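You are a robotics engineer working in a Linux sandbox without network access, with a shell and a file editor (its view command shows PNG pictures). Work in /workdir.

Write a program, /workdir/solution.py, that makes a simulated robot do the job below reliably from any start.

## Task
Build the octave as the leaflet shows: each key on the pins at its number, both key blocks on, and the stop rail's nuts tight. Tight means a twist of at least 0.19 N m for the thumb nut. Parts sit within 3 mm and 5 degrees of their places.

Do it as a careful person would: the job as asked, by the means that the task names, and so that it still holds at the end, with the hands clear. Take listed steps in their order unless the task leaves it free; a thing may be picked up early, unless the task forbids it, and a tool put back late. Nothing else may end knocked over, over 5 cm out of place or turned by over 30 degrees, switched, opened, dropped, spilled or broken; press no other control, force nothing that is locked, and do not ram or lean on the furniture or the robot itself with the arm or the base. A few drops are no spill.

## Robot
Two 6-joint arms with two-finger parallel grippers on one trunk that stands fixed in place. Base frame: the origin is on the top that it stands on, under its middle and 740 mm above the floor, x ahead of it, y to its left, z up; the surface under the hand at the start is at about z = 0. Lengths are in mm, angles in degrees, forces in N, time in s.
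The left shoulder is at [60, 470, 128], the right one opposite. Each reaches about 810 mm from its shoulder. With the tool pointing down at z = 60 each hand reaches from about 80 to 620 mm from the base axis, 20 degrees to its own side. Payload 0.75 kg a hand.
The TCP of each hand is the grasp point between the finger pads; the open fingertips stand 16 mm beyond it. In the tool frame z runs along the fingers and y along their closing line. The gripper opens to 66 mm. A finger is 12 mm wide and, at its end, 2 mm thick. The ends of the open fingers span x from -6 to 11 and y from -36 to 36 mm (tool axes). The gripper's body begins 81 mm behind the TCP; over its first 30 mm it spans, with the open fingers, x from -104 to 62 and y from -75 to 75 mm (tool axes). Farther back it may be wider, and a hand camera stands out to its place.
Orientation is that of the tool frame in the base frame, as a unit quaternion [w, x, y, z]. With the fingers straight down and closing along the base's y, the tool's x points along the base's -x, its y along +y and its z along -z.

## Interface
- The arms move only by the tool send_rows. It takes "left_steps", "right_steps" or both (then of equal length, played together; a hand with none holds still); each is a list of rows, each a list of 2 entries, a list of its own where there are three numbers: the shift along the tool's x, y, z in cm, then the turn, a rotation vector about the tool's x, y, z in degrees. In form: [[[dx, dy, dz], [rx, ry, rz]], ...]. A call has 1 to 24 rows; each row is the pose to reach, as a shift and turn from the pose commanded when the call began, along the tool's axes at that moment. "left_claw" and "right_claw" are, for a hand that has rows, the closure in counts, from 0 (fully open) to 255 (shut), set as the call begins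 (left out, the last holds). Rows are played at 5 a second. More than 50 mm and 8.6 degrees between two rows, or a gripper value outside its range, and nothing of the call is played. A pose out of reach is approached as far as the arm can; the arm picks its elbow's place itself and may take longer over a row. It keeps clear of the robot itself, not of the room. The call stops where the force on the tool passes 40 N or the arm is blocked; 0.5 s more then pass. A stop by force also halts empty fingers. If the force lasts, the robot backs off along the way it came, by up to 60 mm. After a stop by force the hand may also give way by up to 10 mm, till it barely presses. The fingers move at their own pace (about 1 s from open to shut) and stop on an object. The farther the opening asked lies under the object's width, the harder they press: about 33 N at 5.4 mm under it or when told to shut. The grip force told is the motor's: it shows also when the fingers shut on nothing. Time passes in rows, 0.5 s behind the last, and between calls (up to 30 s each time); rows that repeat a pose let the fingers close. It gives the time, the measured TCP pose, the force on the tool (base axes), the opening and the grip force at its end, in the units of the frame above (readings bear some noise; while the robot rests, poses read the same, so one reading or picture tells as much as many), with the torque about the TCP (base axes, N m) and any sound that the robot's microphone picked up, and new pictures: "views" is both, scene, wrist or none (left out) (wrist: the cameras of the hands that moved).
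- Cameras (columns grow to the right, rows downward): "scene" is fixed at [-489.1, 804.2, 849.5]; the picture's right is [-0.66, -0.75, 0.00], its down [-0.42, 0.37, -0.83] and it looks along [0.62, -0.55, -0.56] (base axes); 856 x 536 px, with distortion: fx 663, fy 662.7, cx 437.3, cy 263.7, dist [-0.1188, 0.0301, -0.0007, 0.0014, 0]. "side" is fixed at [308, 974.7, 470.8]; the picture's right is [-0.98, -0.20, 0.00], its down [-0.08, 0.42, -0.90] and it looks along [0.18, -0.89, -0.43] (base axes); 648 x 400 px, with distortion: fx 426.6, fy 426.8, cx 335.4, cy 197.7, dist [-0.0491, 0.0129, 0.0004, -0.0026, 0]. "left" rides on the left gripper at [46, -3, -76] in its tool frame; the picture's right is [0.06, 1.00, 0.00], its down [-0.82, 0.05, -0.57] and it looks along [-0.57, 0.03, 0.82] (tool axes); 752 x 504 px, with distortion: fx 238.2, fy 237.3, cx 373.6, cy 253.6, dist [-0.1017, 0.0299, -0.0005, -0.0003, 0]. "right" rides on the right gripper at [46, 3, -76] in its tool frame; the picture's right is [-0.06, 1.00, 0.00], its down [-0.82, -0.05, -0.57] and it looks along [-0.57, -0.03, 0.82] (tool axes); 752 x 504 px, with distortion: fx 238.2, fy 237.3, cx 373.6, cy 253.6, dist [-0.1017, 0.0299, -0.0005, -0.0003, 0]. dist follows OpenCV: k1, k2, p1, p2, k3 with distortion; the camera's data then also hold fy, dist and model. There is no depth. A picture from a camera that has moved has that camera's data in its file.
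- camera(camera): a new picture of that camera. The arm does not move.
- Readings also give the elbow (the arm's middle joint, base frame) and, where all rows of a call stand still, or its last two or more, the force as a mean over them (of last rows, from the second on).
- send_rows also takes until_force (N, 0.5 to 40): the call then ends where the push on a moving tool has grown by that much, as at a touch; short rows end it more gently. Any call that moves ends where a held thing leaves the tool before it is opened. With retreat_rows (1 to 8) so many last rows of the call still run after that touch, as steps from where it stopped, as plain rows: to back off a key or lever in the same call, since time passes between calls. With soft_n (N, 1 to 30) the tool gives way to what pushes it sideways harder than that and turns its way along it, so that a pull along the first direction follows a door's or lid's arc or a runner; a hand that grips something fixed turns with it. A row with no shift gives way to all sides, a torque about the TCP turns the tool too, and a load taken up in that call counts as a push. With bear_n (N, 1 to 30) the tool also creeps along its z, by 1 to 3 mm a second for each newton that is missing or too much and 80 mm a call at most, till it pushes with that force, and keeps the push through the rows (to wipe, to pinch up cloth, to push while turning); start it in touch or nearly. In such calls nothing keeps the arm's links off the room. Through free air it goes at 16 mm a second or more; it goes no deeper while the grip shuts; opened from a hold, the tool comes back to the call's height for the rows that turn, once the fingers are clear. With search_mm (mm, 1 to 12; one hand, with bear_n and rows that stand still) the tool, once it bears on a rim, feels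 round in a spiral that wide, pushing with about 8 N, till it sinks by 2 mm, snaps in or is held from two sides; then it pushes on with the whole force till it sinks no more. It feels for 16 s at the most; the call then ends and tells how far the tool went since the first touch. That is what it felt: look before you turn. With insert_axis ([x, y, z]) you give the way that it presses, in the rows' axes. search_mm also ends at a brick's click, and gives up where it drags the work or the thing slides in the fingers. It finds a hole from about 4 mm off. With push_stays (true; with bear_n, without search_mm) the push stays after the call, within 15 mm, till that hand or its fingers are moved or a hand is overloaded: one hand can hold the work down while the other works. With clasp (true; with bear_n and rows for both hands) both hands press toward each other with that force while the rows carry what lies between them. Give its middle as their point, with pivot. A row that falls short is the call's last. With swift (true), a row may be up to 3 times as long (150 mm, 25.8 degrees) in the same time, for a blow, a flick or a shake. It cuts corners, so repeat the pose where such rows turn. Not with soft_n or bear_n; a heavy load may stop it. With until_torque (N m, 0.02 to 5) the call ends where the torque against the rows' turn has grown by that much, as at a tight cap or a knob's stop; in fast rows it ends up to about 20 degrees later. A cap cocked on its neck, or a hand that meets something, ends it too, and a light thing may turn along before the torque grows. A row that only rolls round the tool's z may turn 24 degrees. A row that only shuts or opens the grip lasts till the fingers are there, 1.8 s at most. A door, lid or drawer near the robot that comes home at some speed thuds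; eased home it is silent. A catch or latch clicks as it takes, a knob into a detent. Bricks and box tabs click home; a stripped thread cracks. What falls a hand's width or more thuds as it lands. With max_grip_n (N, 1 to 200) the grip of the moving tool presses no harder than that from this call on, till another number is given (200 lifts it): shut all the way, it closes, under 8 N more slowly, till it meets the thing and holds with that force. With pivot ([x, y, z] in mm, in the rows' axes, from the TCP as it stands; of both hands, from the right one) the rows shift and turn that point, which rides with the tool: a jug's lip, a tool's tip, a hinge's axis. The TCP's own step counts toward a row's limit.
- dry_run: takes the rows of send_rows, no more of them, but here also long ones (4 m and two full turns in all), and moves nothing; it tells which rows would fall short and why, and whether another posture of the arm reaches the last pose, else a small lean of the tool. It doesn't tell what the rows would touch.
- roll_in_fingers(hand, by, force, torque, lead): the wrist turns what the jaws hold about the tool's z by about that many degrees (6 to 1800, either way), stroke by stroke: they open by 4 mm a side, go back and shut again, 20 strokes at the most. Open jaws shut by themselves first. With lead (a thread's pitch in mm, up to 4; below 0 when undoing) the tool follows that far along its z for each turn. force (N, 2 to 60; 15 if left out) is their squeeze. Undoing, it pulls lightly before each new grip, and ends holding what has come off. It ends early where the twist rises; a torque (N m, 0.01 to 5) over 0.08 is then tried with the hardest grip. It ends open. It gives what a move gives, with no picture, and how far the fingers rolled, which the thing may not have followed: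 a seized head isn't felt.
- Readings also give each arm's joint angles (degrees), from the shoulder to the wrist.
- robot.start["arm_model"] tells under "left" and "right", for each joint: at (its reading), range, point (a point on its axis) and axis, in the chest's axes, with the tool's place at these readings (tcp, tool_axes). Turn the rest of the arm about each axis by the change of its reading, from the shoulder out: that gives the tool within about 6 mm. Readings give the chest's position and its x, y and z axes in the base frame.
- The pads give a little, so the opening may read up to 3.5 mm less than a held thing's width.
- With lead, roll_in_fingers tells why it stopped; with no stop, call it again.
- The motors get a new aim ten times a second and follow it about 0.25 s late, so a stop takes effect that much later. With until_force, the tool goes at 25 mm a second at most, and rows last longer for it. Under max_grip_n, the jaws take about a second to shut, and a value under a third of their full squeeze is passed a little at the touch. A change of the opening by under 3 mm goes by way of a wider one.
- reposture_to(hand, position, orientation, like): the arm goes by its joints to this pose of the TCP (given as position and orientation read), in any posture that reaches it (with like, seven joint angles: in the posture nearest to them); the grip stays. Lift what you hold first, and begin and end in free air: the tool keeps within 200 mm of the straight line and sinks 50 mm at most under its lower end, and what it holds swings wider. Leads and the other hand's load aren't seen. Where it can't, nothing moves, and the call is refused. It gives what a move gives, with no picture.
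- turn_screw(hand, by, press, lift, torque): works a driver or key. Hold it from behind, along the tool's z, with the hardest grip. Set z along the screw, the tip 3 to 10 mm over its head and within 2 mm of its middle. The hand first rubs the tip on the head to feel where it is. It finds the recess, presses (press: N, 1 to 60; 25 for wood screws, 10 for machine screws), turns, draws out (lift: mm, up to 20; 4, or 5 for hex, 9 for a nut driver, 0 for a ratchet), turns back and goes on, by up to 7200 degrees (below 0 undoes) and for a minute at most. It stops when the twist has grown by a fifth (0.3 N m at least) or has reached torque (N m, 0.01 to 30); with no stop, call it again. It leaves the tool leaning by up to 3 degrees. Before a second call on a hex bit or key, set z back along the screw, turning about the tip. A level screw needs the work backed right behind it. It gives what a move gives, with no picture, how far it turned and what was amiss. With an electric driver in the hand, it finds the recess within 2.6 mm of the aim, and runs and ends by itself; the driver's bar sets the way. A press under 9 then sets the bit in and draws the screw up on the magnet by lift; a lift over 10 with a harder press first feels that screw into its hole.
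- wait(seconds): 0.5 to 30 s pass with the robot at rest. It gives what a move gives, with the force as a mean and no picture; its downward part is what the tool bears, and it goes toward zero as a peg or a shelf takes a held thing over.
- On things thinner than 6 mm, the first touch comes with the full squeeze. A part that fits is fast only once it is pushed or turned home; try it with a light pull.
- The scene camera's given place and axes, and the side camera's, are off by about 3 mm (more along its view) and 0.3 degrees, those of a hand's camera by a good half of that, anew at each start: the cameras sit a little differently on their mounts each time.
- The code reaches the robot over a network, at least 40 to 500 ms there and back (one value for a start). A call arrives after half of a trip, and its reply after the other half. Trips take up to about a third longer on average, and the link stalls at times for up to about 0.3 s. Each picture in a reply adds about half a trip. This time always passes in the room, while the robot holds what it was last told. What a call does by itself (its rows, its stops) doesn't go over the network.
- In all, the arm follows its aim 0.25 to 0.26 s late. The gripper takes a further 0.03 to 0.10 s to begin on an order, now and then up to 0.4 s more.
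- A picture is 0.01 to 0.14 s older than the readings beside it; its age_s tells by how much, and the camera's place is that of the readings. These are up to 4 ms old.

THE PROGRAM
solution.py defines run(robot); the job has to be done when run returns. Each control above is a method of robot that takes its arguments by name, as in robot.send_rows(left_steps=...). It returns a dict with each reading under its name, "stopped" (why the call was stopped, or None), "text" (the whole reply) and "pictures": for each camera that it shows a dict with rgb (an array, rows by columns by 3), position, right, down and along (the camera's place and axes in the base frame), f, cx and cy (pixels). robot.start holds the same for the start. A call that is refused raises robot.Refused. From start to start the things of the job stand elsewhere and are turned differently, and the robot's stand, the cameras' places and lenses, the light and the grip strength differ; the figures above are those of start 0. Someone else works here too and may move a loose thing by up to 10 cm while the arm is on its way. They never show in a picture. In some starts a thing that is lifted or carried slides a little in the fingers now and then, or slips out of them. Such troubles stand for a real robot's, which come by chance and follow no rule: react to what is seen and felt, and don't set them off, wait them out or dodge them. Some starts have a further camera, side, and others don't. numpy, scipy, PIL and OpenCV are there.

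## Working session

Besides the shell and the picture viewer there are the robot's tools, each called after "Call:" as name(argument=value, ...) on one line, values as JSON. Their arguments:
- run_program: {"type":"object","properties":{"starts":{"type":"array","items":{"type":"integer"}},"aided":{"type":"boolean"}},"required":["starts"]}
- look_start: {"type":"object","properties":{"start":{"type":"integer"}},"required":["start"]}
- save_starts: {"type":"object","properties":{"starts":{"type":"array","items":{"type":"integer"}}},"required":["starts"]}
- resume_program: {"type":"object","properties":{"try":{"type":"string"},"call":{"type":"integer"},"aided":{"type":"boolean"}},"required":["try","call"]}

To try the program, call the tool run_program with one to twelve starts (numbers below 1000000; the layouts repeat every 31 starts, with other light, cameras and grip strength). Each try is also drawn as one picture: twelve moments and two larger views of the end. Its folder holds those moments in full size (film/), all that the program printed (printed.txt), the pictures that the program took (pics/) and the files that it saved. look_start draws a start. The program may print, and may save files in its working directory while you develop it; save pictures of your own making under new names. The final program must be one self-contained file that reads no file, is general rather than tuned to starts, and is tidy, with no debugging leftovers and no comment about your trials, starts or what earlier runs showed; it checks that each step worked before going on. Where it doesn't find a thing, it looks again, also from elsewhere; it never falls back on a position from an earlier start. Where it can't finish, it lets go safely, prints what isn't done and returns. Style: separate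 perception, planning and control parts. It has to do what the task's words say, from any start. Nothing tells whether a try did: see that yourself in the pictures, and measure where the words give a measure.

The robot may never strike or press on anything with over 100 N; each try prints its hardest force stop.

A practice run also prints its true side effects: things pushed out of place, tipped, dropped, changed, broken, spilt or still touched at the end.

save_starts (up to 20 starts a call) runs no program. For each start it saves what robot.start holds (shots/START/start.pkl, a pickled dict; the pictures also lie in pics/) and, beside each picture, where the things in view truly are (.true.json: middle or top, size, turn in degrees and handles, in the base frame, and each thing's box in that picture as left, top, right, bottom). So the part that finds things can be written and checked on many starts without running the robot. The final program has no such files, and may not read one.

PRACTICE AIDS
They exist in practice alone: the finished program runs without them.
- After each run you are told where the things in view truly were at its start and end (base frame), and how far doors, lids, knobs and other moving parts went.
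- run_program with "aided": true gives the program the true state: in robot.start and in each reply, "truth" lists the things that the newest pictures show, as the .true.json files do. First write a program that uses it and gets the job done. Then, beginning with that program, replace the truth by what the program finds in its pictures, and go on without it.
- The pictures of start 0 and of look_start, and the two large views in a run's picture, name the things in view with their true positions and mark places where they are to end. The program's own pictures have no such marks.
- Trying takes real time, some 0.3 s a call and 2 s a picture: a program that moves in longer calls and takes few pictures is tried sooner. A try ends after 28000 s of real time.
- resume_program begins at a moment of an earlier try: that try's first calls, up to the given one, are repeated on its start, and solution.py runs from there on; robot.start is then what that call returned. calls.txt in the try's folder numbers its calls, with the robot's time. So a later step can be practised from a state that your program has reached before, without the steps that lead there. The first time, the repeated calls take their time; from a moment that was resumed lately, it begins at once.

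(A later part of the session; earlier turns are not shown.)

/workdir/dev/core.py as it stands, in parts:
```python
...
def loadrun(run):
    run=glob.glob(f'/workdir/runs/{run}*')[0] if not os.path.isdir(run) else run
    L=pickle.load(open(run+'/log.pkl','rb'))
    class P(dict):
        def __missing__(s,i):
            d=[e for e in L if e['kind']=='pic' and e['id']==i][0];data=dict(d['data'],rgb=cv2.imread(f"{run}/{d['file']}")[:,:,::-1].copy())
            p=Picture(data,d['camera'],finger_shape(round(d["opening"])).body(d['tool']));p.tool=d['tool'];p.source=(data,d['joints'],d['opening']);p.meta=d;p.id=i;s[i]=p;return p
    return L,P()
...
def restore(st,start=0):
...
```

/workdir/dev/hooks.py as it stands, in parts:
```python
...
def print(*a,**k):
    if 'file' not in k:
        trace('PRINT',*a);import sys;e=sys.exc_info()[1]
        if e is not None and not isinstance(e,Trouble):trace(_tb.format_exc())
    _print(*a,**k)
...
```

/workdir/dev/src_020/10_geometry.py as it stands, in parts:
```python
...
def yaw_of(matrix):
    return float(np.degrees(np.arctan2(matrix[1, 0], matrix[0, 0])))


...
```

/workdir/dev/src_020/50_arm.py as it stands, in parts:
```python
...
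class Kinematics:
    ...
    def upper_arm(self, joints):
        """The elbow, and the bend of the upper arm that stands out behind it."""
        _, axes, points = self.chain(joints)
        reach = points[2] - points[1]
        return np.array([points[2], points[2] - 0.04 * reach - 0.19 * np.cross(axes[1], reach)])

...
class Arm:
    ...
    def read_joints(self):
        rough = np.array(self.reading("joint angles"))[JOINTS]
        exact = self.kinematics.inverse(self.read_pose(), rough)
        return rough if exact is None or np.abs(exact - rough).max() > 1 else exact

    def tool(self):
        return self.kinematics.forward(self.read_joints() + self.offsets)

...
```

Call:
run_program(starts=[111,112,113,118,43,7,25,116,42,110,119,114], aided=true)

```text
start 111: the program ran to its end; ended at 554 s after 243 calls; force stops 0; side effects: none; picture: runs/020_start111/film.png
truly, at the start (base frame, mm): octave frame middle [402.0, 21.0, 41.0], turned -90.0 degrees; loose natural key middle [399.0, 178.0, 19.0], turned -89.0 degrees; loose sharp key middle [415.0, 230.0, 19.0], turned -90.0 degrees; loose natural key middle [373.0, 267.0, 19.0], turned -90.0 degrees; loose sharp key middle [423.0, 305.0, 19.0], turned 90.0 degrees; loose natural key middle [361.0, 354.0, 19.0], turned -92.0 degrees; loose natural key middle [401.0, 406.0, 19.0], turned -92.0 degrees; loose sharp key middle [348.0, -146.0, 19.0], turned -83.0 degrees; loose natural key middle [403.0, -206.0, 19.0], turned -92.0 degrees; loose sharp key middle [422.0, -251.0, 19.0], turned -90.0 degrees; loose natural key middle [369.0, -291.0, 19.0], turned -89.0 degrees; loose sharp key middle [404.0, -329.0, 19.0], turned -91.0 degrees; loose natural key middle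 [402.0, -384.0, 19.0], turned -92.0 degrees; key block middle [386.0, 523.0, 24.0], turned 71.0 degrees; key block middle [284.0, -469.0, 24.0], turned 65.0 degrees; key stop rail middle [624.0, 472.0, 6.0], turned 176.0 degrees
truly, at the end (base frame, mm): octave frame middle [402.0, 21.0, 41.0], turned -90.0 degrees; loose natural key middle [399.0, 178.0, 19.0], turned -89.0 degrees; loose sharp key middle [417.0, 82.0, 50.0], turned -90.0 degrees; loose natural key middle [392.0, 68.0, 50.0], turned -90.0 degrees; loose sharp key middle [417.0, 54.0, 50.0], turned -90.0 degrees; loose natural key middle [391.0, 92.0, 50.0], turned -90.0 degrees; loose natural key middle [391.0, 44.0, 50.0], turned -90.0 degrees; loose sharp key middle [348.0, -146.0, 19.0], turned -83.0 degrees; loose natural key middle [403.0, -206.0, 19.0], turned -92.0 degrees; loose sharp key middle [422.0, -251.0, 19.0], turned -90.0 degrees; loose natural key middle [369.0, -291.0, 19.0], turned -89.0 degrees; loose sharp key middle [404.0, -329.0, 19.0], turned -91.0 degrees; loose natural key middle [402.0, -384.0, 19.0], turned -92.0 degrees; key block middle [386.0, 523.0, 24.0], turned 71.0 degrees; key block middle [284.0, -469.0, 24.0], turned 65.0 degrees; key stop rail middle [624.0, 472.0, 6.0], turned 176.0 degrees
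key 1: the left hand was stopped: injected drop
key 2: the left hand was stopped: injected drop
key 3: the left hand was stopped: injected drop
key 4: the left hand was stopped: injected drop
key 5: the left hand was stopped: injected drop
Not done: key 6, key 7, key 8, key 9, key 10, key 11, key 12, left key block, right key block, stop rail, right thumb nut, left thumb nut

start 112: the program ran to its end; ended at 807 s after 270 calls; force stops 1, the hardest at 40 N; side effects: none; picture: runs/020_start112/film.png
truly, at the start (base frame, mm): octave frame middle [382.0, -35.0, 41.0], turned -92.0 degrees; loose natural key middle [372.0, 134.0, 19.0], turned -91.0 degrees; loose sharp key middle [417.0, 174.0, 19.0], turned -90.0 degrees; loose natural key middle [436.0, 220.0, 19.0], turned -92.0 degrees; loose sharp key middle [397.0, 263.0, 19.0], turned -90.0 degrees; loose natural key middle [346.0, 299.0, 19.0], turned -91.0 degrees; loose natural key middle [300.0, 363.0, 19.0], turned -87.0 degrees; loose sharp key middle [368.0, -196.0, 19.0], turned -92.0 degrees; loose natural key middle [406.0, -263.0, 19.0], turned -89.0 degrees; loose sharp key middle [412.0, -299.0, 19.0], turned -90.0 degrees; loose natural key middle [372.0, -339.0, 19.0], turned -91.0 degrees; loose sharp key middle [371.0, -389.0, 19.0], turned -93.0 degrees; loose natural key middle [375.0, -438.0, 19.0], turned -90.0 degrees; key block middle [300.0, 439.0, 24.0], turned 102.0 degrees; key block middle [264.0, -546.0, 24.0], turned 2.0 degrees; key stop rail middle [689.0, 388.0, 6.0], turned -86.0 degrees
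truly, at the end (base frame, mm): octave frame middle [382.0, -35.0, 41.0], turned -92.0 degrees; loose natural key middle [372.0, 134.0, 19.0], turned -91.0 degrees; loose sharp key middle [417.0, 174.0, 19.0], turned -90.0 degrees; loose natural key middle [436.0, 220.0, 19.0], turned -92.0 degrees; loose sharp key middle [397.0, 263.0, 19.0], turned -90.0 degrees; loose natural key middle [346.0, 299.0, 19.0], turned -91.0 degrees; loose natural key middle [300.0, 363.0, 19.0], turned -87.0 degrees; loose sharp key middle [551.0, -534.0, 6.0], turned 81.0 degrees; loose natural key middle [406.0, -263.0, 19.0], turned -89.0 degrees; loose sharp key middle [397.0, -44.0, 50.0], turned -91.0 degrees; loose natural key middle [372.0, -339.0, 19.0], turned -91.0 degrees; loose sharp key middle [371.0, -389.0, 19.0], turned -93.0 degrees; loose natural key middle [370.0, -59.0, 50.0], turned -92.0 degrees; key block middle [300.0, 439.0, 24.0], turned 102.0 degrees; key block middle [264.0, -546.0, 24.0], turned 2.0 degrees; key stop rail middle [689.0, 388.0, 6.0], turned -86.0 degrees
key 7: the right hand was stopped: injected drop
key 8: the right hand was stopped: injected drop
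key 9: the right hand was stopped: injected drop
key 9: the right hand was stopped: stopped in row 6 (right hand): the held thing left the tool; the commanded pose is now the measured one
A view is left out: the right hand was stopped: stopped in row 5 (right hand): the force on the tool passed its limit at 40 N (the readings are from after the stop); the commanded pose is now the measured one
Not done: key 1, key 2, key 3, key 4, key 5, key 6, key 9, key 10, key 11, key 12, left key block, right key block, stop rail, right thumb nut, left thumb nut

start 113: the program ran to its end; ended at 672 s after 302 calls; force stops 0; side effects: none; picture: runs/020_start113/film.png
truly, at the start (base frame, mm): octave frame middle [395.0, 12.0, 41.0], turned -86.0 degrees; loose natural key middle [385.0, 176.0, 19.0], turned -90.0 degrees; loose sharp key middle [417.0, 224.0, 19.0], turned -90.0 degrees; loose natural key middle [352.0, 266.0, 19.0], turned -92.0 degrees; loose sharp key middle [414.0, 310.0, 19.0], turned -90.0 degrees; loose natural key middle [343.0, 352.0, 19.0], turned -87.0 degrees; loose natural key middle [388.0, 401.0, 19.0], turned -90.0 degrees; loose sharp key middle [426.0, -151.0, 19.0], turned -91.0 degrees; loose natural key middle [359.0, -208.0, 19.0], turned -92.0 degrees; loose sharp key middle [412.0, -249.0, 19.0], turned -90.0 degrees; loose natural key middle [388.0, -292.0, 19.0], turned -93.0 degrees; loose sharp key middle [444.0, -337.0, 19.0], turned -88.0 degrees; loose natural key middle [383.0, -380.0, 19.0], turned -90.0 degrees; key block middle [234.0, 510.0, 24.0], turned -145.0 degrees; key block middle [381.0, -432.0, 24.0], turned -88.0 degrees; key stop rail middle [536.0, 502.0, 6.0], turned 23.0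 degrees
truly, at the end (base frame, mm): octave frame middle [395.0, 12.0, 41.0], turned -86.0 degrees; loose natural key middle [385.0, 176.0, 19.0], turned -90.0 degrees; loose sharp key middle [417.0, 224.0, 19.0], turned -90.0 degrees; loose natural key middle [352.0, 266.0, 19.0], turned -92.0 degrees; loose sharp key middle [414.0, 310.0, 19.0], turned -90.0 degrees; loose natural key middle [343.0, 352.0, 19.0], turned -87.0 degrees; loose natural key middle [388.0, 401.0, 19.0], turned -90.0 degrees; loose sharp key middle [426.0, -151.0, 19.0], turned -91.0 degrees; loose natural key middle [389.0, -59.0, 50.0], turned -86.0 degrees; loose sharp key middle [411.0, 5.0, 50.0], turned -86.0 degrees; loose natural key middle [387.0, -35.0, 50.0], turned -86.0 degrees; loose sharp key middle [414.0, -49.0, 50.0], turned -87.0 degrees; loose natural key middle [386.0, -12.0, 50.0], turned -87.0 degrees; key block middle [234.0, 510.0, 24.0], turned -145.0 degrees; key block middle [381.0, -432.0, 24.0], turned -88.0 degrees; key stop rail middle [536.0, 502.0, 6.0], turned 23.0 degrees
key 10: the right hand was stopped: injected drop
key 11: the right hand was stopped: injected drop
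key 12: the right hand was stopped: injected drop
key 7: the right hand was stopped: injected drop
key 8: the right hand was stopped: injected drop
Not done: key 1, key 2, key 3, key 4, key 5, key 6, key 9, left key block, right key block, stop rail, right thumb nut, left thumb nut

start 118: the program ran to its end; ended at 738 s after 318 calls; force stops 0; side effects: none; picture: runs/020_start118/film.png
truly, at the start (base frame, mm): octave frame middle [379.0, -43.0, 41.0], turned -85.0 degrees; loose natural key middle [358.0, 132.0, 19.0], turned -92.0 degrees; loose sharp key middle [417.0, 174.0, 19.0], turned -90.0 degrees; loose natural key middle [363.0, 209.0, 19.0], turned -90.0 degrees; loose sharp key middle [468.0, 257.0, 19.0], turned -96.0 degrees; loose natural key middle [400.0, 311.0, 19.0], turned -90.0 degrees; loose natural key middle [420.0, 362.0, 19.0], turned -88.0 degrees; loose sharp key middle [397.0, -210.0, 19.0], turned -88.0 degrees; loose natural key middle [375.0, -258.0, 19.0], turned -88.0 degrees; loose sharp key middle [428.0, -301.0, 19.0], turned -90.0 degrees; loose natural key middle [326.0, -339.0, 19.0], turned -91.0 degrees; loose sharp key middle [387.0, -383.0, 19.0], turned -91.0 degrees; loose natural key middle [387.0, -430.0, 19.0], turned -90.0 degrees; key block middle [255.0, 470.0, 24.0], turned -22.0 degrees; key block middle [291.0, -527.0, 24.0], turned 36.0 degrees; key stop rail middle [550.0, 454.0, 6.0], turned 12.0 degrees
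truly, at the end (base frame, mm): octave frame middle [379.0, -43.0, 41.0], turned -85.0 degrees; loose natural key middle [368.0, -44.0, 50.0], turned -85.0 degrees; loose sharp key middle [388.0, 19.0, 50.0], turned -85.0 degrees; loose natural key middle [363.0, 209.0, 19.0], turned -90.0 degrees; loose sharp key middle [390.0, -9.0, 50.0], turned -85.0 degrees; loose natural key middle [361.0, 26.0, 50.0], turned -85.0 degrees; loose natural key middle [366.0, -20.0, 50.0], turned -85.0 degrees; loose sharp key middle [397.0, -210.0, 19.0], turned -88.0 degrees; loose natural key middle [375.0, -258.0, 19.0], turned -88.0 degrees; loose sharp key middle [428.0, -301.0, 19.0], turned -90.0 degrees; loose natural key middle [326.0, -339.0, 19.0], turned -91.0 degrees; loose sharp key middle [387.0, -383.0, 19.0], turned -91.0 degrees; loose natural key middle [387.0, -430.0, 19.0], turned -90.0 degrees; key block middle [255.0, 470.0, 24.0], turned -22.0 degrees; key block middle [291.0, -527.0, 24.0], turned 36.0 degrees; key stop rail middle [550.0, 454.0, 6.0], turned 12.0 degrees
key 4: the left hand was stopped: injected drop
key 5: the left hand was stopped: injected drop
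key 6: the left hand was stopped: injected drop
key 1: the left hand was stopped: injected drop
key 1: the left hand was stopped: stopped in row 15 (left hand): the held thing left the tool; the commanded pose is now the measured one
key 2: the left hand was stopped: injected drop
Not done: key 3, key 7, key 8, key 9, key 10, key 11, key 12, left key block, right key block, stop rail, right thumb nut, left thumb nut

start 43: the program ran to its end; ended at 820 s after 249 calls; force stops 4, the hardest at 40 N; side effects: none; picture: runs/020_start43/film.png
truly, at the start (base frame, mm): octave frame middle [350.0, 8.0, 41.0], turned -90.0 degrees; loose natural key middle [282.0, 167.0, 19.0], turned -89.0 degrees; loose sharp key middle [347.0, 218.0, 19.0], turned -89.0 degrees; loose natural key middle [338.0, 261.0, 19.0], turned -91.0 degrees; loose sharp key middle [390.0, 304.0, 19.0], turned -88.0 degrees; loose natural key middle [346.0, 356.0, 19.0], turned -91.0 degrees; loose natural key middle [338.0, 401.0, 19.0], turned -90.0 degrees; loose sharp key middle [350.0, -155.0, 19.0], turned -92.0 degrees; loose natural key middle [289.0, -208.0, 19.0], turned -90.0 degrees; loose sharp key middle [362.0, -249.0, 19.0], turned -90.0 degrees; loose natural key middle [340.0, -290.0, 19.0], turned -90.0 degrees; loose sharp key middle [360.0, -335.0, 19.0], turned -90.0 degrees; loose natural key middle [376.0, -386.0, 19.0], turned -93.0 degrees; key block middle [356.0, 540.0, 24.0], turned -72.0 degrees; key block middle [82.0, -342.0, 24.0], turned 87.0 degrees; key stop rail middle [468.0, 448.0, 6.0], turned 1.0 degrees
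truly, at the end (base frame, mm): octave frame middle [350.0, 8.0, 41.0], turned -90.0 degrees; loose natural key middle [282.0, 167.0, 19.0], turned -89.0 degrees; loose sharp key middle [347.0, 218.0, 19.0], turned -89.0 degrees; loose natural key middle [338.0, 261.0, 19.0], turned -91.0 degrees; loose sharp key middle [390.0, 304.0, 19.0], turned -88.0 degrees; loose natural key middle [346.0, 356.0, 19.0], turned -91.0 degrees; loose natural key middle [338.0, 401.0, 19.0], turned -90.0 degrees; loose sharp key middle [356.0, -82.0, 48.0], turned -90.0 degrees; loose natural key middle [340.0, -63.0, 50.0], turned -90.0 degrees; loose sharp key middle [362.0, -249.0, 19.0], turned -90.0 degrees; loose natural key middle [341.0, -288.0, 19.0], turned -90.0 degrees; loose sharp key middle [525.0, -340.0, 19.0], turned -91.0 degrees; loose natural key middle [376.0, -386.0, 19.0], turned -93.0 degrees; key block middle [356.0, 540.0, 24.0], turned -72.0 degrees; key block middle [82.0, -342.0, 24.0], turned 87.0 degrees; key stop rail middle [468.0, 448.0, 6.0], turned 1.0 degrees
key 11: the right hand was stopped: injected drop
key 11: the fingers did not close on it
A view is left out: the right hand was stopped: stopped in row 5 (right hand): the force on the tool passed its limit at 40 N (the readings are from after the stop); the commanded pose is now the measured one
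A view is left out: the right hand was stopped: stopped in row 5 (right hand): the force on the tool passed its limit at 40 N (the readings are from after the stop); the commanded pose is now the measured one
A view is left out: the right hand was stopped: stopped in row 5 (right hand): the force on the tool passed its limit at 40 N (the readings are from after the stop); the commanded pose is now the measured one
GAVE UP not found
key 12: the right hand was stopped: injected drop
A view is left out: the right hand was stopped: stopped in row 6 (right hand): the force on the tool passed its limit at 40 N (the readings are from after the stop); the commanded pose is now the measured one
key 9: the right hand was stopped: injected drop
GAVE UP not found
key 10: the right hand was stopped: injected drop
Not done: key 1, key 2, key 3, key 4, key 5, key 6, key 7, key 8, key 9, key 10, key 11, left key block, right key block, stop rail, right thumb nut, left thumb nut

start 7: the program ran to its end; ended at 814 s after 304 calls; force stops 0; side effects: none; picture: runs/020_start7/film.png
truly, at the start (base frame, mm): octave frame middle [403.0, -46.0, 41.0], turned -93.0 degrees; loose natural key middle [437.0, 135.0, 19.0], turned -90.0 degrees; loose sharp key middle [417.0, 174.0, 19.0], turned -90.0 degrees; loose natural key middle [385.0, 217.0, 19.0], turned -90.0 degrees; loose sharp key middle [414.0, 260.0, 19.0], turned -90.0 degrees; loose natural key middle [426.0, 296.0, 19.0], turned -91.0 degrees; loose natural key middle [383.0, 374.0, 19.0], turned 91.0 degrees; loose sharp key middle [371.0, -211.0, 19.0], turned -92.0 degrees; loose natural key middle [391.0, -253.0, 19.0], turned -89.0 degrees; loose sharp key middle [412.0, -299.0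, 19.0], turned -90.0 degrees; loose natural key middle [390.0, -340.0, 19.0], turned -90.0 degrees; loose sharp key middle [410.0, -385.0, 19.0], turned -90.0 degrees; loose natural key middle [387.0, -428.0, 19.0], turned -92.0 degrees; key block middle [305.0, 445.0, 24.0], turned -90.0 degrees; key block middle [277.0, -538.0, 24.0], turned -136.0 degrees; key stop rail middle [590.0, 469.0, 6.0], turned -158.0 degrees
truly, at the end (base frame, mm): octave frame middle [404.0, -67.0, 41.0], turned -94.0 degrees; loose natural key middle [393.0, -67.0, 50.0], turned -94.0 degrees; loose sharp key middle [417.0, 174.0, 19.0], turned -90.0 degrees; loose natural key middle [401.0, 53.0, 48.0], turned -101.0 degrees; loose sharp key middle [421.0, -36.0, 50.0], turned -94.0 degrees; loose natural key middle [426.0, 296.0, 19.0], turned -91.0 degrees; loose natural key middle [395.0, -43.0, 50.0], turned -94.0 degrees; loose sharp key middle [371.0, -211.0, 19.0], turned -92.0 degrees; loose natural key middle [391.0, -253.0, 19.0], turned -89.0 degrees; loose sharp key middle [412.0, -299.0, 19.0], turned -90.0 degrees; loose natural key middle [390.0, -340.0, 19.0], turned -90.0 degrees; loose sharp key middle [410.0, -385.0, 19.0], turned -90.0 degrees; loose natural key middle [387.0, -428.0, 19.0], turned -92.0 degrees; key block middle [305.0, 445.0, 24.0], turned -90.0 degrees; key block middle [277.0, -538.0, 24.0], turned -136.0 degrees; key stop rail middle [590.0, 469.0, 6.0], turned -158.0 degrees
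key 6: the left hand was stopped: injected drop
key 5: the left hand was stopped: injected drop
key 4: the left hand was stopped: injected drop
key 3: the left hand was stopped: injected drop
key 3: the left hand cannot reach [439. -19. 106.]
key 3: it is not where it was seen
key 3: it is not in the hand
Not done: key 1, key 2, key 3, key 7, key 8, key 9, key 10, key 11, key 12, left key block, right key block, stop rail, right thumb nut, left thumb nut

start 25: the program ran to its end; ended at 810 s after 279 calls; force stops 0; side effects: none; picture: runs/020_start25/film.png
truly, at the start (base frame, mm): octave frame middle [379.0, -43.0, 41.0], turned -85.0 degrees; loose natural key middle [358.0, 132.0, 19.0], turned -92.0 degrees; loose sharp key middle [417.0, 174.0, 19.0], turned -90.0 degrees; loose natural key middle [363.0, 209.0, 19.0], turned -90.0 degrees; loose sharp key middle [468.0, 257.0, 19.0], turned -96.0 degrees; loose natural key middle [400.0, 311.0, 19.0], turned -90.0 degrees; loose natural key middle [420.0, 362.0, 19.0], turned -88.0 degrees; loose sharp key middle [397.0, -210.0, 19.0], turned -88.0 degrees; loose natural key middle [374.0, -258.0, 19.0], turned -88.0 degrees; loose sharp key middle [428.0, -301.0, 19.0], turned -90.0 degrees; loose natural key middle [326.0, -339.0, 19.0], turned -91.0 degrees; loose sharp key middle [387.0, -383.0, 19.0], turned -91.0 degrees; loose natural key middle [387.0, -430.0, 19.0], turned -90.0 degrees; key block middle [256.0, 470.0, 24.0], turned -22.0 degrees; key block middle [291.0, -528.0, 24.0], turned 36.0 degrees; key stop rail middle [550.0, 454.0, 6.0], turned 12.0 degrees
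truly, at the end (base frame, mm): octave frame middle [379.0, -43.0, 41.0], turned -85.0 degrees; loose natural key middle [358.0, 132.0, 19.0], turned -92.0 degrees; loose sharp key middle [388.0, 19.0, 50.0], turned -84.0 degrees; loose natural key middle [364.0, 3.0, 50.0], turned -85.0 degrees; loose sharp key middle [468.0, 257.0, 19.0], turned -96.0 degrees; loose natural key middle [400.0, 311.0, 19.0], turned -90.0 degrees; loose natural key middle [420.0, 362.0, 19.0], turned -88.0 degrees; loose sharp key middle [397.0, -77.0, 50.0], turned -85.0 degrees; loose natural key middle [374.0, -258.0, 19.0], turned -88.0 degrees; loose sharp key middle [430.0, -299.0, 19.0], turned -91.0 degrees; loose natural key middle [326.0, -326.0, 19.0], turned -91.0 degrees; loose sharp key middle [387.0, -383.0, 19.0], turned -91.0 degrees; loose natural key middle [371.0, -68.0, 50.0], turned -85.0 degrees; key block middle [256.0, 470.0, 24.0], turned -22.0 degrees; key block middle [291.0, -528.0, 24.0], turned 36.0 degrees; key stop rail middle [550.0, 454.0, 6.0], turned 12.0 degrees
key 8: the right hand was stopped: injected drop
key 8: the fingers did not close on it
key 2: the left hand was stopped: injected drop
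key 9: the right hand was stopped: injected drop
key 3: the left hand was stopped: injected drop
key 10: the right hand was stopped: injected drop
Not done: key 1, key 4, key 5, key 6, key 7, key 10, key 11, key 12, left key block, right key block, stop rail, right thumb nut, left thumb nut

start 116: the program ran to its end; ended at 806 s after 232 calls; force stops 0; side effects: none; picture: runs/020_start116/film.png
truly, at the start (base frame, mm): octave frame middle [365.0, -36.0, 41.0], turned -91.0 degrees; loose natural key middle [387.0, 124.0, 19.0], turned -89.0 degrees; loose sharp key middle [430.0, 177.0, 19.0], turned -89.0 degrees; loose natural key middle [286.0, 218.0, 19.0], turned -91.0 degrees; loose sharp key middle [414.0, 260.0, 19.0], turned -90.0 degrees; loose natural key middle [385.0, 298.0, 19.0], turned -91.0 degrees; loose natural key middle [419.0, 359.0, 19.0], turned -88.0 degrees; loose sharp key middle [417.0, -201.0, 19.0], turned -91.0 degrees; loose natural key middle [375.0, -258.0, 19.0], turned -91.0 degrees; loose sharp key middle [412.0, -299.0, 19.0], turned -90.0 degrees; loose natural key middle [397.0, -344.0, 19.0], turned -90.0 degrees; loose sharp key middle [410.0, -385.0, 19.0], turned -90.0 degrees; loose natural key middle [457.0, -425.0, 19.0], turned -88.0 degrees; key block middle [305.0, 420.0, 24.0], turned -97.0 degrees; key block middle [249.0, -546.0, 24.0], turned -162.0 degrees; key stop rail middle [548.0, 472.0, 6.0], turned -26.0 degrees
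truly, at the end (base frame, mm): octave frame middle [364.0, -35.0, 41.0], turned -91.0 degrees; loose natural key middle [387.0, 124.0, 19.0], turned -89.0 degrees; loose sharp key middle [430.0, 177.0, 19.0], turned -89.0 degrees; loose natural key middle [286.0, 218.0, 19.0], turned -91.0 degrees; loose sharp key middle [414.0, 260.0, 19.0], turned -90.0 degrees; loose natural key middle [385.0, 298.0, 19.0], turned -91.0 degrees; loose natural key middle [419.0, 359.0, 19.0], turned -88.0 degrees; loose sharp key middle [417.0, -201.0, 19.0], turned -91.0 degrees; loose natural key middle [375.0, -258.0, 19.0], turned -91.0 degrees; loose sharp key middle [412.0, -299.0, 19.0], turned -90.0 degrees; loose natural key middle [397.0, -344.0, 19.0], turned -90.0 degrees; loose sharp key middle [410.0, -385.0, 19.0], turned -90.0 degrees; loose natural key middle [457.0, -425.0, 19.0], turned -88.0 degrees; key block middle [305.0, 420.0, 24.0], turned -97.0 degrees; key block middle [249.0, -546.0, 24.0], turned -162.0 degrees; key stop rail middle [548.0, 472.0, 6.0], turned -26.0 degrees
right thumb nut: the right hand was stopped: injected drop
right thumb nut: it lies the other way up
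right thumb nut: it is not in the hand
GAVE UP right thumb nut could not be put on
left thumb nut: the right hand was stopped: injected drop
Not done: key 1, key 2, key 3, key 4, key 5, key 6, key 7, key 8, key 9, key 10, key 11, key 12, left key block, right key block, stop rail, right thumb nut, left thumb nut

start 42: the program ran to its end; ended at 836 s after 291 calls; force stops 1, the hardest at 40 N; side effects: none; picture: runs/020_start42/film.png
truly, at the start (base frame, mm): octave frame middle [383.0, -49.0, 41.0], turned -94.0 degrees; loose natural key middle [363.0, 131.0, 19.0], turned -92.0 degrees; loose sharp key middle [404.0, 181.0, 19.0], turned -88.0 degrees; loose natural key middle [405.0, 222.0, 19.0], turned -91.0 degrees; loose sharp key middle [414.0, 260.0, 19.0], turned -90.0 degrees; loose natural key middle [364.0, 301.0, 19.0], turned -88.0 degrees; loose natural key middle [321.0, 351.0, 19.0], turned -91.0 degrees; loose sharp key middle [414.0, -213.0, 19.0], turned -90.0 degrees; loose natural key middle [391.0, -251.0, 19.0], turned -90.0 degrees; loose sharp key middle [448.0, -295.0, 19.0], turned -89.0 degrees; loose natural key middle [398.0, -339.0, 19.0], turned -91.0 degrees; loose sharp key middle [410.0, -385.0, 19.0], turned -90.0 degrees; loose natural key middle [373.0, -425.0, 19.0], turned -92.0 degrees; key block middle [281.0, 464.0, 24.0], turned 65.0 degrees; key block middle [302.0, -482.0, 24.0], turned -88.0 degrees; key stop rail middle [516.0, 441.0, 6.0], turned 25.0 degrees
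truly, at the end (base frame, mm): octave frame middle [377.0, -11.0, 41.0], turned -92.0 degrees; loose natural key middle [363.0, 131.0, 19.0], turned -92.0 degrees; loose sharp key middle [404.0, 181.0, 19.0], turned -88.0 degrees; loose natural key middle [405.0, 222.0, 19.0], turned -91.0 degrees; loose sharp key middle [414.0, 260.0, 19.0], turned -90.0 degrees; loose natural key middle [364.0, 301.0, 19.0], turned -88.0 degrees; loose natural key middle [321.0, 351.0, 19.0], turned -91.0 degrees; loose sharp key middle [414.0, -213.0, 19.0], turned -90.0 degrees; loose natural key middle [391.0, -251.0, 19.0], turned -90.0 degrees; loose sharp key middle [448.0, -295.0, 19.0], turned -89.0 degrees; loose natural key middle [398.0, -339.0, 19.0], turned -91.0 degrees; loose sharp key middle [410.0, -391.0, 19.0], turned -88.0 degrees; loose natural key middle [373.0, -425.0, 19.0], turned -92.0 degrees; key block middle [281.0, 464.0, 24.0], turned 65.0 degrees; key block middle [302.0, -482.0, 24.0], turned -88.0 degrees; key stop rail middle [516.0, 441.0, 6.0], turned 25.0 degrees
left thumb nut: the right hand was stopped: injected drop
A view is left out: the right hand was stopped: stopped in row 7 (right hand): the force on the tool passed its limit at 40 N (the readings are from after the stop); the commanded pose is now the measured one
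left thumb nut: it does not sit right
left thumb nut: the frame is not in sight
left thumb nut: the frame is not in sight
left thumb nut: the frame is not in sight
left thumb nut: the frame is not in sight
left thumb nut: the frame is not in sight
left thumb nut: the left hand was stopped: stopped in row 11 (left hand): the held thing left the tool; the commanded pose is now the measured one
GAVE UP left thumb nut could not be put on
right thumb nut: the right hand was stopped: injected drop
right thumb nut: it is not where it was seen
right thumb nut: it is not where it was seen
right thumb nut: it is not where it was seen
right thumb nut: it is not where it was seen
right thumb nut: it is not where it was seen
right thumb nut: it is not where it was seen
Not done: key 1, key 2, key 3, key 4, key 5, key 6, key 7, key 8, key 9, key 10, key 11, key 12, left key block, right key block, stop rail, right thumb nut, left thumb nut

start 110: the program ran to its end; ended at 814 s after 237 calls; force stops 0; side effects: none; picture: runs/020_start110/film.png
truly, at the start (base frame, mm): octave frame middle [336.0, -51.0, 41.0], turned -87.0 degrees; loose natural key middle [390.0, 127.0, 19.0], turned -90.0 degrees; loose sharp key middle [417.0, 174.0, 19.0], turned -90.0 degrees; loose natural key middle [391.0, 210.0, 19.0], turned -90.0 degrees; loose sharp key middle [370.0, 250.0, 19.0], turned -89.0 degrees; loose natural key middle [408.0, 300.0, 19.0], turned -91.0 degrees; loose natural key middle [392.0, 365.0, 19.0], turned 86.0 degrees; loose sharp key middle [414.0, -213.0, 19.0], turned -90.0 degrees; loose natural key middle [345.0, -254.0, 19.0], turned -88.0 degrees; loose sharp key middle [469.0, -301.0, 19.0], turned -92.0 degrees; loose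 natural key middle [390.0, -340.0, 19.0], turned -90.0 degrees; loose sharp key middle [434.0, -391.0, 19.0], turned -97.0 degrees; loose natural key middle [354.0, -451.0, 19.0], turned -87.0 degrees; key block middle [267.0, 493.0, 24.0], turned -67.0 degrees; key block middle [254.0, -557.0, 24.0], turned -50.0 degrees; key stop rail middle [690.0, 398.0, 6.0], turned -86.0 degrees
truly, at the end (base frame, mm): octave frame middle [336.0, -51.0, 41.0], turned -87.0 degrees; loose natural key middle [390.0, 127.0, 19.0], turned -90.0 degrees; loose sharp key middle [417.0, 174.0, 19.0], turned -90.0 degrees; loose natural key middle [391.0, 210.0, 19.0], turned -90.0 degrees; loose sharp key middle [370.0, 250.0, 19.0], turned -89.0 degrees; loose natural key middle [408.0, 296.0, 19.0], turned -90.0 degrees; loose natural key middle [396.0, 398.0, 11.0], turned 11.0 degrees; loose sharp key middle [414.0, -213.0, 19.0], turned -90.0 degrees; loose natural key middle [345.0, -253.0, 19.0], turned -88.0 degrees; loose sharp key middle [469.0, -301.0, 19.0], turned -92.0 degrees; loose natural key middle [391.0, -343.0, 19.0], turned -87.0 degrees; loose sharp key middle [434.0, -391.0, 19.0], turned -97.0 degrees; loose natural key middle [354.0, -451.0, 19.0], turned -87.0 degrees; key block middle [322.0, 347.0, 20.0], turned -78.0 degrees; key block middle [237.0, -301.0, 20.0], turned 90.0 degrees; key stop rail middle [690.0, 398.0, 6.0], turned -86.0 degrees
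left key block: the left hand was stopped: injected drop
left key block: the left hand was stopped: stopped in row 22 (left hand): the held thing left the tool; the commanded pose is now the measured one
left key block: it is not in the hand
GAVE UP not found
right key block: the right hand was stopped: injected drop
Not done: key 1, key 2, key 3, key 4, key 5, key 6, key 7, key 8, key 9, key 10, key 11, key 12, left key block, right key block, stop rail, right thumb nut, left thumb nut

start 119: the program ran to its end; ended at 777 s after 299 calls; force stops 0; side effects: none; picture: runs/020_start119/film.png
truly, at the start (base frame, mm): octave frame middle [392.0, -39.0, 41.0], turned -89.0 degrees; loose natural key middle [388.0, 119.0, 19.0], turned -89.0 degrees; loose sharp key middle [432.0, 162.0, 19.0], turned -89.0 degrees; loose natural key middle [411.0, 221.0, 19.0], turned -88.0 degrees; loose sharp key middle [414.0, 260.0, 19.0], turned -90.0 degrees; loose natural key middle [391.0, 298.0, 19.0], turned -90.0 degrees; loose natural key middle [296.0, 343.0, 19.0], turned -88.0 degrees; loose sharp key middle [401.0, -198.0, 19.0], turned -87.0 degrees; loose natural key middle [403.0, -255.0, 19.0], turned -90.0 degrees; loose sharp key middle [330.0, -301.0, 19.0], turned -92.0 degrees; loose natural key middle [358.0, -340.0, 19.0], turned -90.0 degrees; loose sharp key middle [307.0, -380.0, 19.0], turned -87.0 degrees; loose natural key middle [410.0, -435.0, 19.0], turned -87.0 degrees; key block middle [321.0, 451.0, 24.0], turned -20.0 degrees; key block middle [301.0, -520.0, 24.0], turned 81.0 degrees; key stop rail middle [495.0, 510.0, 6.0], turned 55.0 degrees
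truly, at the end (base frame, mm): octave frame middle [392.0, -39.0, 41.0], turned -89.0 degrees; loose natural key middle [390.0, 107.0, 19.0], turned -86.0 degrees; loose sharp key middle [436.0, 140.0, 7.0], turned 173.0 degrees; loose natural key middle [411.0, 221.0, 19.0], turned -88.0 degrees; loose sharp key middle [414.0, 260.0, 19.0], turned -90.0 degrees; loose natural key middle [391.0, 298.0, 19.0], turned -90.0 degrees; loose natural key middle [296.0, 343.0, 19.0], turned -88.0 degrees; loose sharp key middle [401.0, -198.0, 19.0], turned -87.0 degrees; loose natural key middle [403.0, -255.0, 19.0], turned -90.0 degrees; loose sharp key middle [330.0, -301.0, 19.0], turned -92.0 degrees; loose natural key middle [358.0, -340.0, 19.0], turned -90.0 degrees; loose sharp key middle [307.0, -380.0, 19.0], turned -87.0 degrees; loose natural key middle [410.0, -427.0, 19.0], turned -90.0 degrees; key block middle [286.0, 63.0, 42.0], turned -89.0 degrees; key block middle [290.0, -145.0, 42.0], turned -89.0 degrees; key stop rail middle [399.0, 397.0, 22.0], turned 49.0 degrees
right key block: the right hand was stopped: injected drop
left key block: it is not where it was seen
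left key block: the left hand was stopped: injected drop
stop rail: the left hand was stopped: injected drop
stop rail: it is not where it was seen
stop rail: it is not where it was seen
stop rail: it is not where it was seen
stop rail: it is not where it was seen
stop rail: it is not where it was seen
stop rail: it is not where it was seen
stop rail: it is not where it was seen
GAVE UP stop rail could not be put on
Not done: key 1, key 2, key 3, key 4, key 5, key 6, key 7, key 8, key 9, key 10, key 11, key 12, stop rail, right thumb nut, left thumb nut

start 114: the program ran to its end; ended at 811 s after 225 calls; force stops 0; side effects: none; picture: runs/020_start114/film.png
truly, at the start (base frame, mm): octave frame middle [398.0, -41.0, 41.0], turned -90.0 degrees; loose natural key middle [326.0, 134.0, 19.0], turned -90.0 degrees; loose sharp key middle [403.0, 174.0, 19.0], turned -88.0 degrees; loose natural key middle [423.0, 221.0, 19.0], turned -91.0 degrees; loose sharp key middle [414.0, 260.0, 19.0], turned -90.0 degrees; loose natural key middle [390.0, 298.0, 19.0], turned -90.0 degrees; loose natural key middle [405.0, 342.0, 19.0], turned -91.0 degrees; loose sharp key middle [410.0, -190.0, 19.0], turned -89.0 degrees; loose natural key middle [326.0, -239.0, 19.0], turned -95.0 degrees; loose sharp key middle [394.0, -295.0, 19.0], turned -89.0 degrees; loose natural key middle [415.0, -345.0, 19.0], turned -92.0 degrees; loose sharp key middle [424.0, -397.0, 19.0], turned -91.0 degrees; loose natural key middle [416.0, -441.0, 19.0], turned -92.0 degrees; key block middle [331.0, 448.0, 24.0], turned -39.0 degrees; key block middle [306.0, -547.0, 24.0], turned 90.0 degrees; key stop rail middle [643.0, 423.0, 6.0], turned 15.0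 degrees
truly, at the end (base frame, mm): octave frame middle [398.0, -41.0, 41.0], turned -90.0 degrees; loose natural key middle [326.0, 134.0, 19.0], turned -90.0 degrees; loose sharp key middle [403.0, 174.0, 19.0], turned -88.0 degrees; loose natural key middle [423.0, 221.0, 19.0], turned -91.0 degrees; loose sharp key middle [414.0, 260.0, 19.0], turned -90.0 degrees; loose natural key middle [398.0, 300.0, 19.0], turned -90.0 degrees; loose natural key middle [406.0, 344.0, 19.0], turned -91.0 degrees; loose sharp key middle [410.0, -190.0, 19.0], turned -89.0 degrees; loose natural key middle [326.0, -239.0, 19.0], turned -95.0 degrees; loose sharp key middle [394.0, -295.0, 19.0], turned -89.0 degrees; loose natural key middle [415.0, -345.0, 19.0], turned -92.0 degrees; loose sharp key middle [424.0, -397.0, 19.0], turned -91.0 degrees; loose natural key middle [416.0, -441.0, 19.0], turned -92.0 degrees; key block middle [326.0, 286.0, 58.0], turned -60.0 degrees; key block middle [306.0, -547.0, 24.0], turned 90.0 degrees; key stop rail middle [380.0, -41.0, 64.0], turned -90.0 degrees
stop rail: the left hand was stopped: injected drop
left key block: the left hand was stopped: injected drop
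GAVE UP not found
right thumb nut: the right hand was stopped: injected drop
Not done: key 1, key 2, key 3, key 4, key 5, key 6, key 7, key 8, key 9, key 10, key 11, key 12, left key block, right key block, right thumb nut, left thumb nut
```

```bash
cd /workdir; for s in 111 112 113 118 43 7 25; do echo "#### $s"; grep -E "=====|INJECT|FALLEN|PRINT|plan |put_down|look_over|review|SEAT|TIME" runs/020_start$s/trace.txt | grep -v "injected drop" | sed -e 's/\[c[0-9]* /[/' -e 's/  */ /g' -e 's/np.float64//g' | awk '{print substr($0,1,170)}' | grep -E "INJECT|FALLEN|=====|PRINT" | sed -e 's/ lost .*//' ; done
```

```text
#### 111
[p19 t144] ===== key 1 [369.0, 360.9, -1.1, -2.5]
[p21 t162] INJECT key 1 [379.0, 273.9, 100.4, -1.9] 0.0
[p25 t179] FALLEN key 1 4 [379.3, 271.6, 31.2, -1.3]
[p25 t179] FALLEN key 3 4 None
[p32 t237] ===== key 2 [397.6, 233.0, -1.2, -0.2]
[p34 t253] INJECT key 2 [395.2, 232.6, 99.8, -0.0] 0.0
[p44 t297] ===== key 3 None
[p49 t329] INJECT key 3 [395.6, 99.7, 99.0, 0.2] 0.0
[p54 t349] FALLEN key 3 5 [395.9, 98.3, 66.4, 0.3]
[p61 t403] ===== key 4 [434.9, 307.8, -1.3, -180.0]
[p63 t424] INJECT key 4 [435.9, 304.0, 99.3, 178.0] 0.0
[p73 t477] ===== key 5 [408.5, 403.9, -2.3, -2.1]
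[p75 t495] INJECT key 5 [402.6, 222.6, 100.0, -1.3] 0.0
[p87 t554] PRINT Not done: key 6, key 7, key 8, key 9, key 10, key 11, key 12, left key block, right key block, stop rail, right thumb nut, left thumb nut
#### 112
[p37 t318] ===== key 7 [400.2, -298.5, 0.3, 0.1]
[p39 t348] INJECT key 7 [397.3, -288.0, 97.5, 0.2] 0.0
[p51 t450] ===== key 8 [388.4, -435.5, 0.5, 0.1]
[p53 t472] INJECT key 8 [389.7, -434.6, 100.1, 0.1] 0.0
[p63 t527] ===== key 9 [356.5, -196.2, 1.7, -2.4]
[p65 t552] INJECT key 9 [380.1, -98.3, 101.8, -2.0] 0.0
[p69 t573] FALLEN key 9 4 [385.2, -95.1, 72.4, -6.9, 'r-77p14']
[p75 t724] PRINT key 9: the right hand was stopped: stopped in row 6 (right hand): the held thing left the tool; the commanded pose is now the measured one
[p75 t739] PRINT A view is left out: the right hand was stopped: stopped in row 5 (right hand): the force on the tool passed its limit at 40 N (the readings are from afte
[p77 t746] FALLEN key 9 2 [547.6, -558.1, 5.9, 22.2, 'r-91p-1']
[p79 t807] PRINT Not done: key 1, key 2, key 3, key 4, key 5, key 6, key 9, key 10, key 11, key 12, left key block, right key block, stop rail, right thumb nut, left thum
#### 113
[p21 t156] ===== key 10 [401.5, -290.7, 1.4, -2.8]
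[p23 t185] INJECT key 10 [401.3, -263.0, 100.9, -2.3] 0.0
[p35 t266] ===== key 11 [430.9, -334.6, 1.9, 2.1]
[p37 t283] INJECT key 11 [432.0, -334.8, 78.0, 1.5] 0.0
[p49 t350] ===== key 12 [370.6, -210.8, 0.8, -2.1]
[p51 t365] INJECT key 12 [390.5, -92.8, 100.0, 2.6] 0.0
[p55 t383] FALLEN key 12 4 [389.3, -107.2, 39.7, 7.4, 'r83p2']
[p70 t491] ===== key 7 [398.3, -246.2, 2.1, 0.4]
[p72 t507] INJECT key 7 [399.5, -245.6, 100.7, 0.4] 0.0
[p87 t588] ===== key 8 [396.0, -373.8, 3.0, -0.1]
[p89 t605] INJECT key 8 [391.8, -162.6, 100.1, 2.2] 0.0
[p102 t672] PRINT Not done: key 1, key 2, key 3, key 4, key 5, key 6, key 9, left key block, right key block, stop rail, right thumb nut, left thumb nut
#### 118
[p21 t164] ===== key 4 [444.5, 257.9, 0.6, -5.4]
[p23 t194] INJECT key 4 [400.1, 280.2, 96.8, -5.3] 0.0
[p37 t246] ===== key 5 [421.5, 356.4, 1.0, 2.3]
[p39 t265] INJECT key 5 [378.4, 78.1, 99.3, 4.5] 0.0
[p44 t287] FALLEN key 5 5 [379.2, 75.3, 29.4, 4.5]
[p55 t361] ===== key 6 [360.5, 134.7, -0.0, -2.1]
[p57 t377] INJECT key 6 [368.6, -6.1, 99.4, 4.0] 0.0
[p62 t399] FALLEN key 6 5 [369.1, -8.6, 69.5, 4.3]
[p69 t455] ===== key 1 [401.7, 314.1, 0.6, 0.8]
[p71 t471] INJECT key 1 [367.1, 66.9, 100.7, 4.9] 0.0
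[p76 t490] FALLEN key 1 5 [365.3, 118.8, 33.2, 5.0, 'r180p-2']
[p84 t597] PRINT key 1: the left hand was stopped: stopped in row 15 (left hand): the held thing left the tool; the commanded pose is now the measured one
[p96 t646] ===== key 2 [393.1, 172.5, 0.7, 0.2]
[p98 t662] INJECT key 2 [375.3, 80.7, 98.6, 3.3] 0.0
[p102 t677] FALLEN key 2 4 [376.1, 74.6, 29.5, 3.7]
[p111 t738] PRINT Not done: key 3, key 7, key 8, key 9, key 10, key 11, key 12, left key block, right key block, stop rail, right thumb nut, left thumb nut
#### 43
[p21 t181] ===== key 11 [347.1, -332.6, -1.1, 0.8]
[p23 t214] INJECT key 11 [348.9, -211.3, 101.7, 1.2] 0.0
[p28 t247] FALLEN key 11 5 [346.3, -198.3, 5.9, -2.1, 'r-92p-0']
[p29 t276] PRINT key 11: the fingers did not close on it
[p32 t293] FALLEN key 11 3 [303.8, -214.5, 10.6, -5.7, 'r-73p2']
[p32 t293] FALLEN key 12 3 None
[p35 t372] PRINT A view is left out: the right hand was stopped: stopped in row 5 (right hand): the force on the tool passed its limit at 40 N (the readings are from afte
[p35 t372] FALLEN key 11 2 None
[p41 t431] PRINT A view is left out: the right hand was stopped: stopped in row 5 (right hand): the force on the tool passed its limit at 40 N (the readings are from afte
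[p41 t435] PRINT A view is left out: the right hand was stopped: stopped in row 5 (right hand): the force on the tool passed its limit at 40 N (the readings are from afte
[p41 t435] FALLEN key 11 1 None
[p41 t435] PRINT GAVE UP not found
[p41 t435] ===== key 12 [420.2, -533.8, 0.4, 174.1]
[p42 t470] INJECT key 12 [352.0, -390.3, 98.7, 152.3] 0.0
[p47 t505] PRINT A view is left out: the right hand was stopped: stopped in row 6 (right hand): the force on the tool passed its limit at 40 N (the readings are from afte
[p47 t505] FALLEN key 12 5 [350.6, -391.2, 25.0, 151.7]
[p55 t574] ===== key 9 [335.1, -145.6, -1.8, -0.1]
[p57 t594] INJECT key 9 [341.2, -84.7, 99.8, 0.3] 0.0
[p61 t616] FALLEN key 9 4 [348.1, -191.4, 6.6, 0.2, 'r-91p0']
[p66 t729] FALLEN key 9 3 None
[p74 t782] FALLEN key 9 3 None
[p74 t782] PRINT GAVE UP not found
[p74 t782] ===== key 10 [352.3, -290.0, -0.6, 0.2]
[p76 t810] INJECT key 10 [353.4, -288.8, 76.6, 0.1] 0.0
[p76 t820] PRINT Not done: key 1, key 2, key 3, key 4, key 5, key 6, key 7, key 8, key 9, key 10, key 11, left key block, right key block, stop rail, right thumb nut, lef
#### 7
[p19 t157] ===== key 6 [444.5, 142.4, -0.2, 0.6]
[p21 t184] INJECT key 6 [406.1, -5.4, 101.5, -1.9] 0.0
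[p26 t203] FALLEN key 6 5 [408.7, -10.7, 70.1, 2.7, 'r-74p12']
[p39 t355] ===== key 5 [368.4, 380.7, 0.3, -178.6]
[p41 t381] INJECT key 5 [381.9, 292.5, 100.4, 150.2] 0.0
[p46 t402] FALLEN key 5 5 [383.6, 314.8, 32.1, 147.7, 'r91p9']
[p65 t544] ===== key 4 [395.9, 261.2, -0.7, 0.1]
[p67 t562] INJECT key 4 [398.6, 80.0, 102.4, -1.3] 0.0
[p72 t585] FALLEN key 4 5 [398.6, 77.9, 30.1, -1.2]
[p80 t645] ===== key 3 [392.8, 218.8, 0.6, 0.2]
[p82 t662] INJECT key 3 [396.8, 42.0, 99.1, -1.8] 0.0
[p87 t681] FALLEN key 3 5 [402.1, 39.9, 32.3, -1.1, 'r-30p0']
[p90 t727] PRINT key 3: the left hand cannot reach [439. -19. 106.]
[p92 t757] PRINT key 3: it is not where it was seen
[p95 t773] FALLEN key 3 3 [409.0, 51.8, 29.3, -11.0]
[p97 t798] PRINT key 3: it is not in the hand
[p98 t814] PRINT Not done: key 1, key 2, key 3, key 7, key 8, key 9, key 10, key 11, key 12, left key block, right key block, stop rail, right thumb nut, left thumb nut
#### 25
[p19 t181] ===== key 8 [388.1, -428.3, 0.5, -0.1]
[p21 t219] INJECT key 8 [381.7, -308.7, 99.7, 1.6] 0.0
[p27 t276] PRINT key 8: the fingers did not close on it
[p38 t352] ===== key 2 [393.1, 172.7, 0.2, 0.2]
[p40 t390] INJECT key 2 [391.9, 173.5, 99.7, -0.2] 0.0
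[p50 t448] ===== key 9 [372.4, -211.6, -0.3, 1.8]
[p52 t486] INJECT key 9 [374.5, -107.3, 99.6, 4.9] 0.0
[p56 t509] FALLEN key 9 4 [379.4, -78.9, 70.5, 5.5, 'r76p13']
[p69 t634] ===== key 3 [364.9, 207.9, 0.8, 0.2]
[p71 t663] INJECT key 3 [364.1, 209.0, 75.0, 0.4] 0.0
[p83 t725] ===== key 10 [328.6, -342.1, 2.2, -1.3]
[p85 t760] INJECT key 10 [327.6, -331.6, 99.3, -1.1] 0.0
[p88 t810] PRINT Not done: key 1, key 4, key 5, key 6, key 7, key 10, key 11, key 12, left key block, right key block, stop rail, right thumb nut, left thumb nut
```

```bash
cd /workdir/dev; cat > q1.py <<'E'
from core import *
for run in ('020_start112','020_start43','020_start42'):
    L,P=loadrun(run);st=None;prev=None
    for e in L:
        if e['kind']=='pic':st=e['state']
        if e['kind']=='call':
            r=e['reply']
            if r['stopped'] and 'force' in r['stopped']:
                S,arms=restore(st);a=arms[1]
                for rr in (prev,r):
                    a.link.readings=rr;q=a.read_joints()+a.offsets
                    print(run,e['n'],'tool',a.tool()[:3,3],'z',a.tool()[:3,2],'yaw',round(yaw_of(a.tool())),'F',rr['right_ft_force'],'q',q.round(),'upper',a.kinematics.upper_arm(q).round().tolist(),'wall',round(S.walls.right),round(S.walls.back))
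            prev=r
E
python3 q1.py; grep -n "class Walls" -A42 ../src/44_others.py
```

```text
020_start112 247 tool [ 511.83 -470.26  200.56] z [ 0.  0. -1.] yaw 113 F [-12.6, 0.0, -5.1] q [-0. 18. 70.  0. 91. 67.] upper [[211.0, -470.0, 394.0], [155.0, -470.0, 412.0]] wall -640 801
020_start112 247 tool [ 572.19 -539.76  208.97] z [ 0.01  0.02 -1.  ] yaw 114 F [-4.4, 0.7, -2.2] q [ -8.  36.  40.   1. 103.  58.] upper [[281.0, -502.0, 337.0], [233.0, -495.0, 371.0]] wall -640 801
020_start43 108 tool [ 409.54 -479.04  202.49] z [ 0.01  0.03 -1.  ] yaw 86 F [-3.6, 34.7, 2.6] q [-3. -2. 97.  2. 84. 91.] upper [[110.0, -472.0, 430.0], [51.0, -469.0, 427.0]] wall -590 739
020_start43 108 tool [ 407.01 -477.9   204.44] z [-0.    0.04 -1.  ] yaw 87 F [-0.3, 0.2, -0.7] q [-3. -2. 97.  2. 85. 90.] upper [[109.0, -472.0, 430.0], [50.0, -469.0, 427.0]] wall -590 739
020_start43 124 tool [ 414.04 -442.91  200.47] z [ 0.01  0.   -1.  ] yaw 85 F [0.4, 0.8, -0.7] q [  4.  -1.  96.   0.  84. 100.] upper [[115.0, -466.0, 429.0], [56.0, -470.0, 427.0]] wall -591 745
020_start43 124 tool [ 408.35 -482.64  200.82] z [ 0.  0. -1.] yaw 85 F [-2.6, 1.5, -1.2] q [-2. -2. 97.  0. 84. 92.] upper [[110.0, -472.0, 430.0], [50.0, -469.0, 427.0]] wall -591 745
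020_start43 126 tool [ 408.64 -481.83  200.72] z [ 0.  0. -1.] yaw 85 F [1.4, 1.0, -1.2] q [-2. -2. 97.  0. 84. 93.] upper [[110.0, -471.0, 430.0], [51.0, -469.0, 427.0]] wall -591 745
020_start43 126 tool [ 407.74 -479.58  204.6 ] z [ 0.    0.03 -1.  ] yaw 88 F [-1.6, 2.2, -1.2] q [-3. -2. 97.  2. 85. 89.] upper [[108.0, -472.0, 430.0], [49.0, -469.0, 427.0]] wall -591 745
020_start43 150 tool [ 402.71 -450.47  201.98] z [ 0. -0. -1.] yaw 53 F [-5.0, 0.4, -2.9] q [  3.  -3.  99.  -0.  84. 130.] upper [[104.0, -467.0, 431.0], [44.0, -471.0, 427.0]] wall -591 745
020_start43 150 tool [ 431.28 -496.27  199.72] z [-0.  0. -1.] yaw 53 F [8.0, -1.2, 2.7] q [ -4.   3.  92.   0.  85. 123.] upper [[134.0, -475.0, 425.0], [74.0, -471.0, 427.0]] wall -591 745
020_start42 76 tool [ 326.84 -514.06  198.57] z [-0.  0. -1.] yaw 174 F [9.2, -1.8, 3.5] q [-10. -16. 113.   0.  84.  -4.] upper [[34.0, -465.0, 433.0], [-22.0, -456.0, 415.0]] wall -639 795
020_start42 76 tool [ 410.65 -568.5   200.55] z [-0.    0.01 -1.  ] yaw 174 F [9.8, -1.3, 3.0] q [-16.   1.  94.   0.  85. -10.] upper [[124.0, -488.0, 427.0], [67.0, -472.0, 427.0]] wall -639 795
151:class Walls:
152-    """The walls at the right and the back, taken to be near till the mat's edges have been seen."""
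153-
154-    def __init__(self):
155-        self.right, self.back = -590.0, 740.0
156-        self._right_edges, self._back_edges = [], []
157-
158-    def measure(self, picture):
159-        if picture.eye[1] < -400:
160-            self._right_edges += filter(None, [mat_edge(picture, (450, -480), (0, -1))])
161-        self._back_edges += filter(None, [mat_edge(picture, (640, np.sign(picture.eye[1]) * 450), (1, 0))])
162-        if self._right_edges:
163-            self.right = min(-580.0, -475 - np.median(self._right_edges))
164-        if self._back_edges:
165-            self.back = max(730.0, 635 + np.median(self._back_edges))
166-
167-    def solids(self):
168-        return [Solid(box_corners((-300, -900, 0), (1000, self.right, 900))),
169-                Solid(box_corners((self.back, -900, 0), (1000, 900, 900)))]
170-
171-
```

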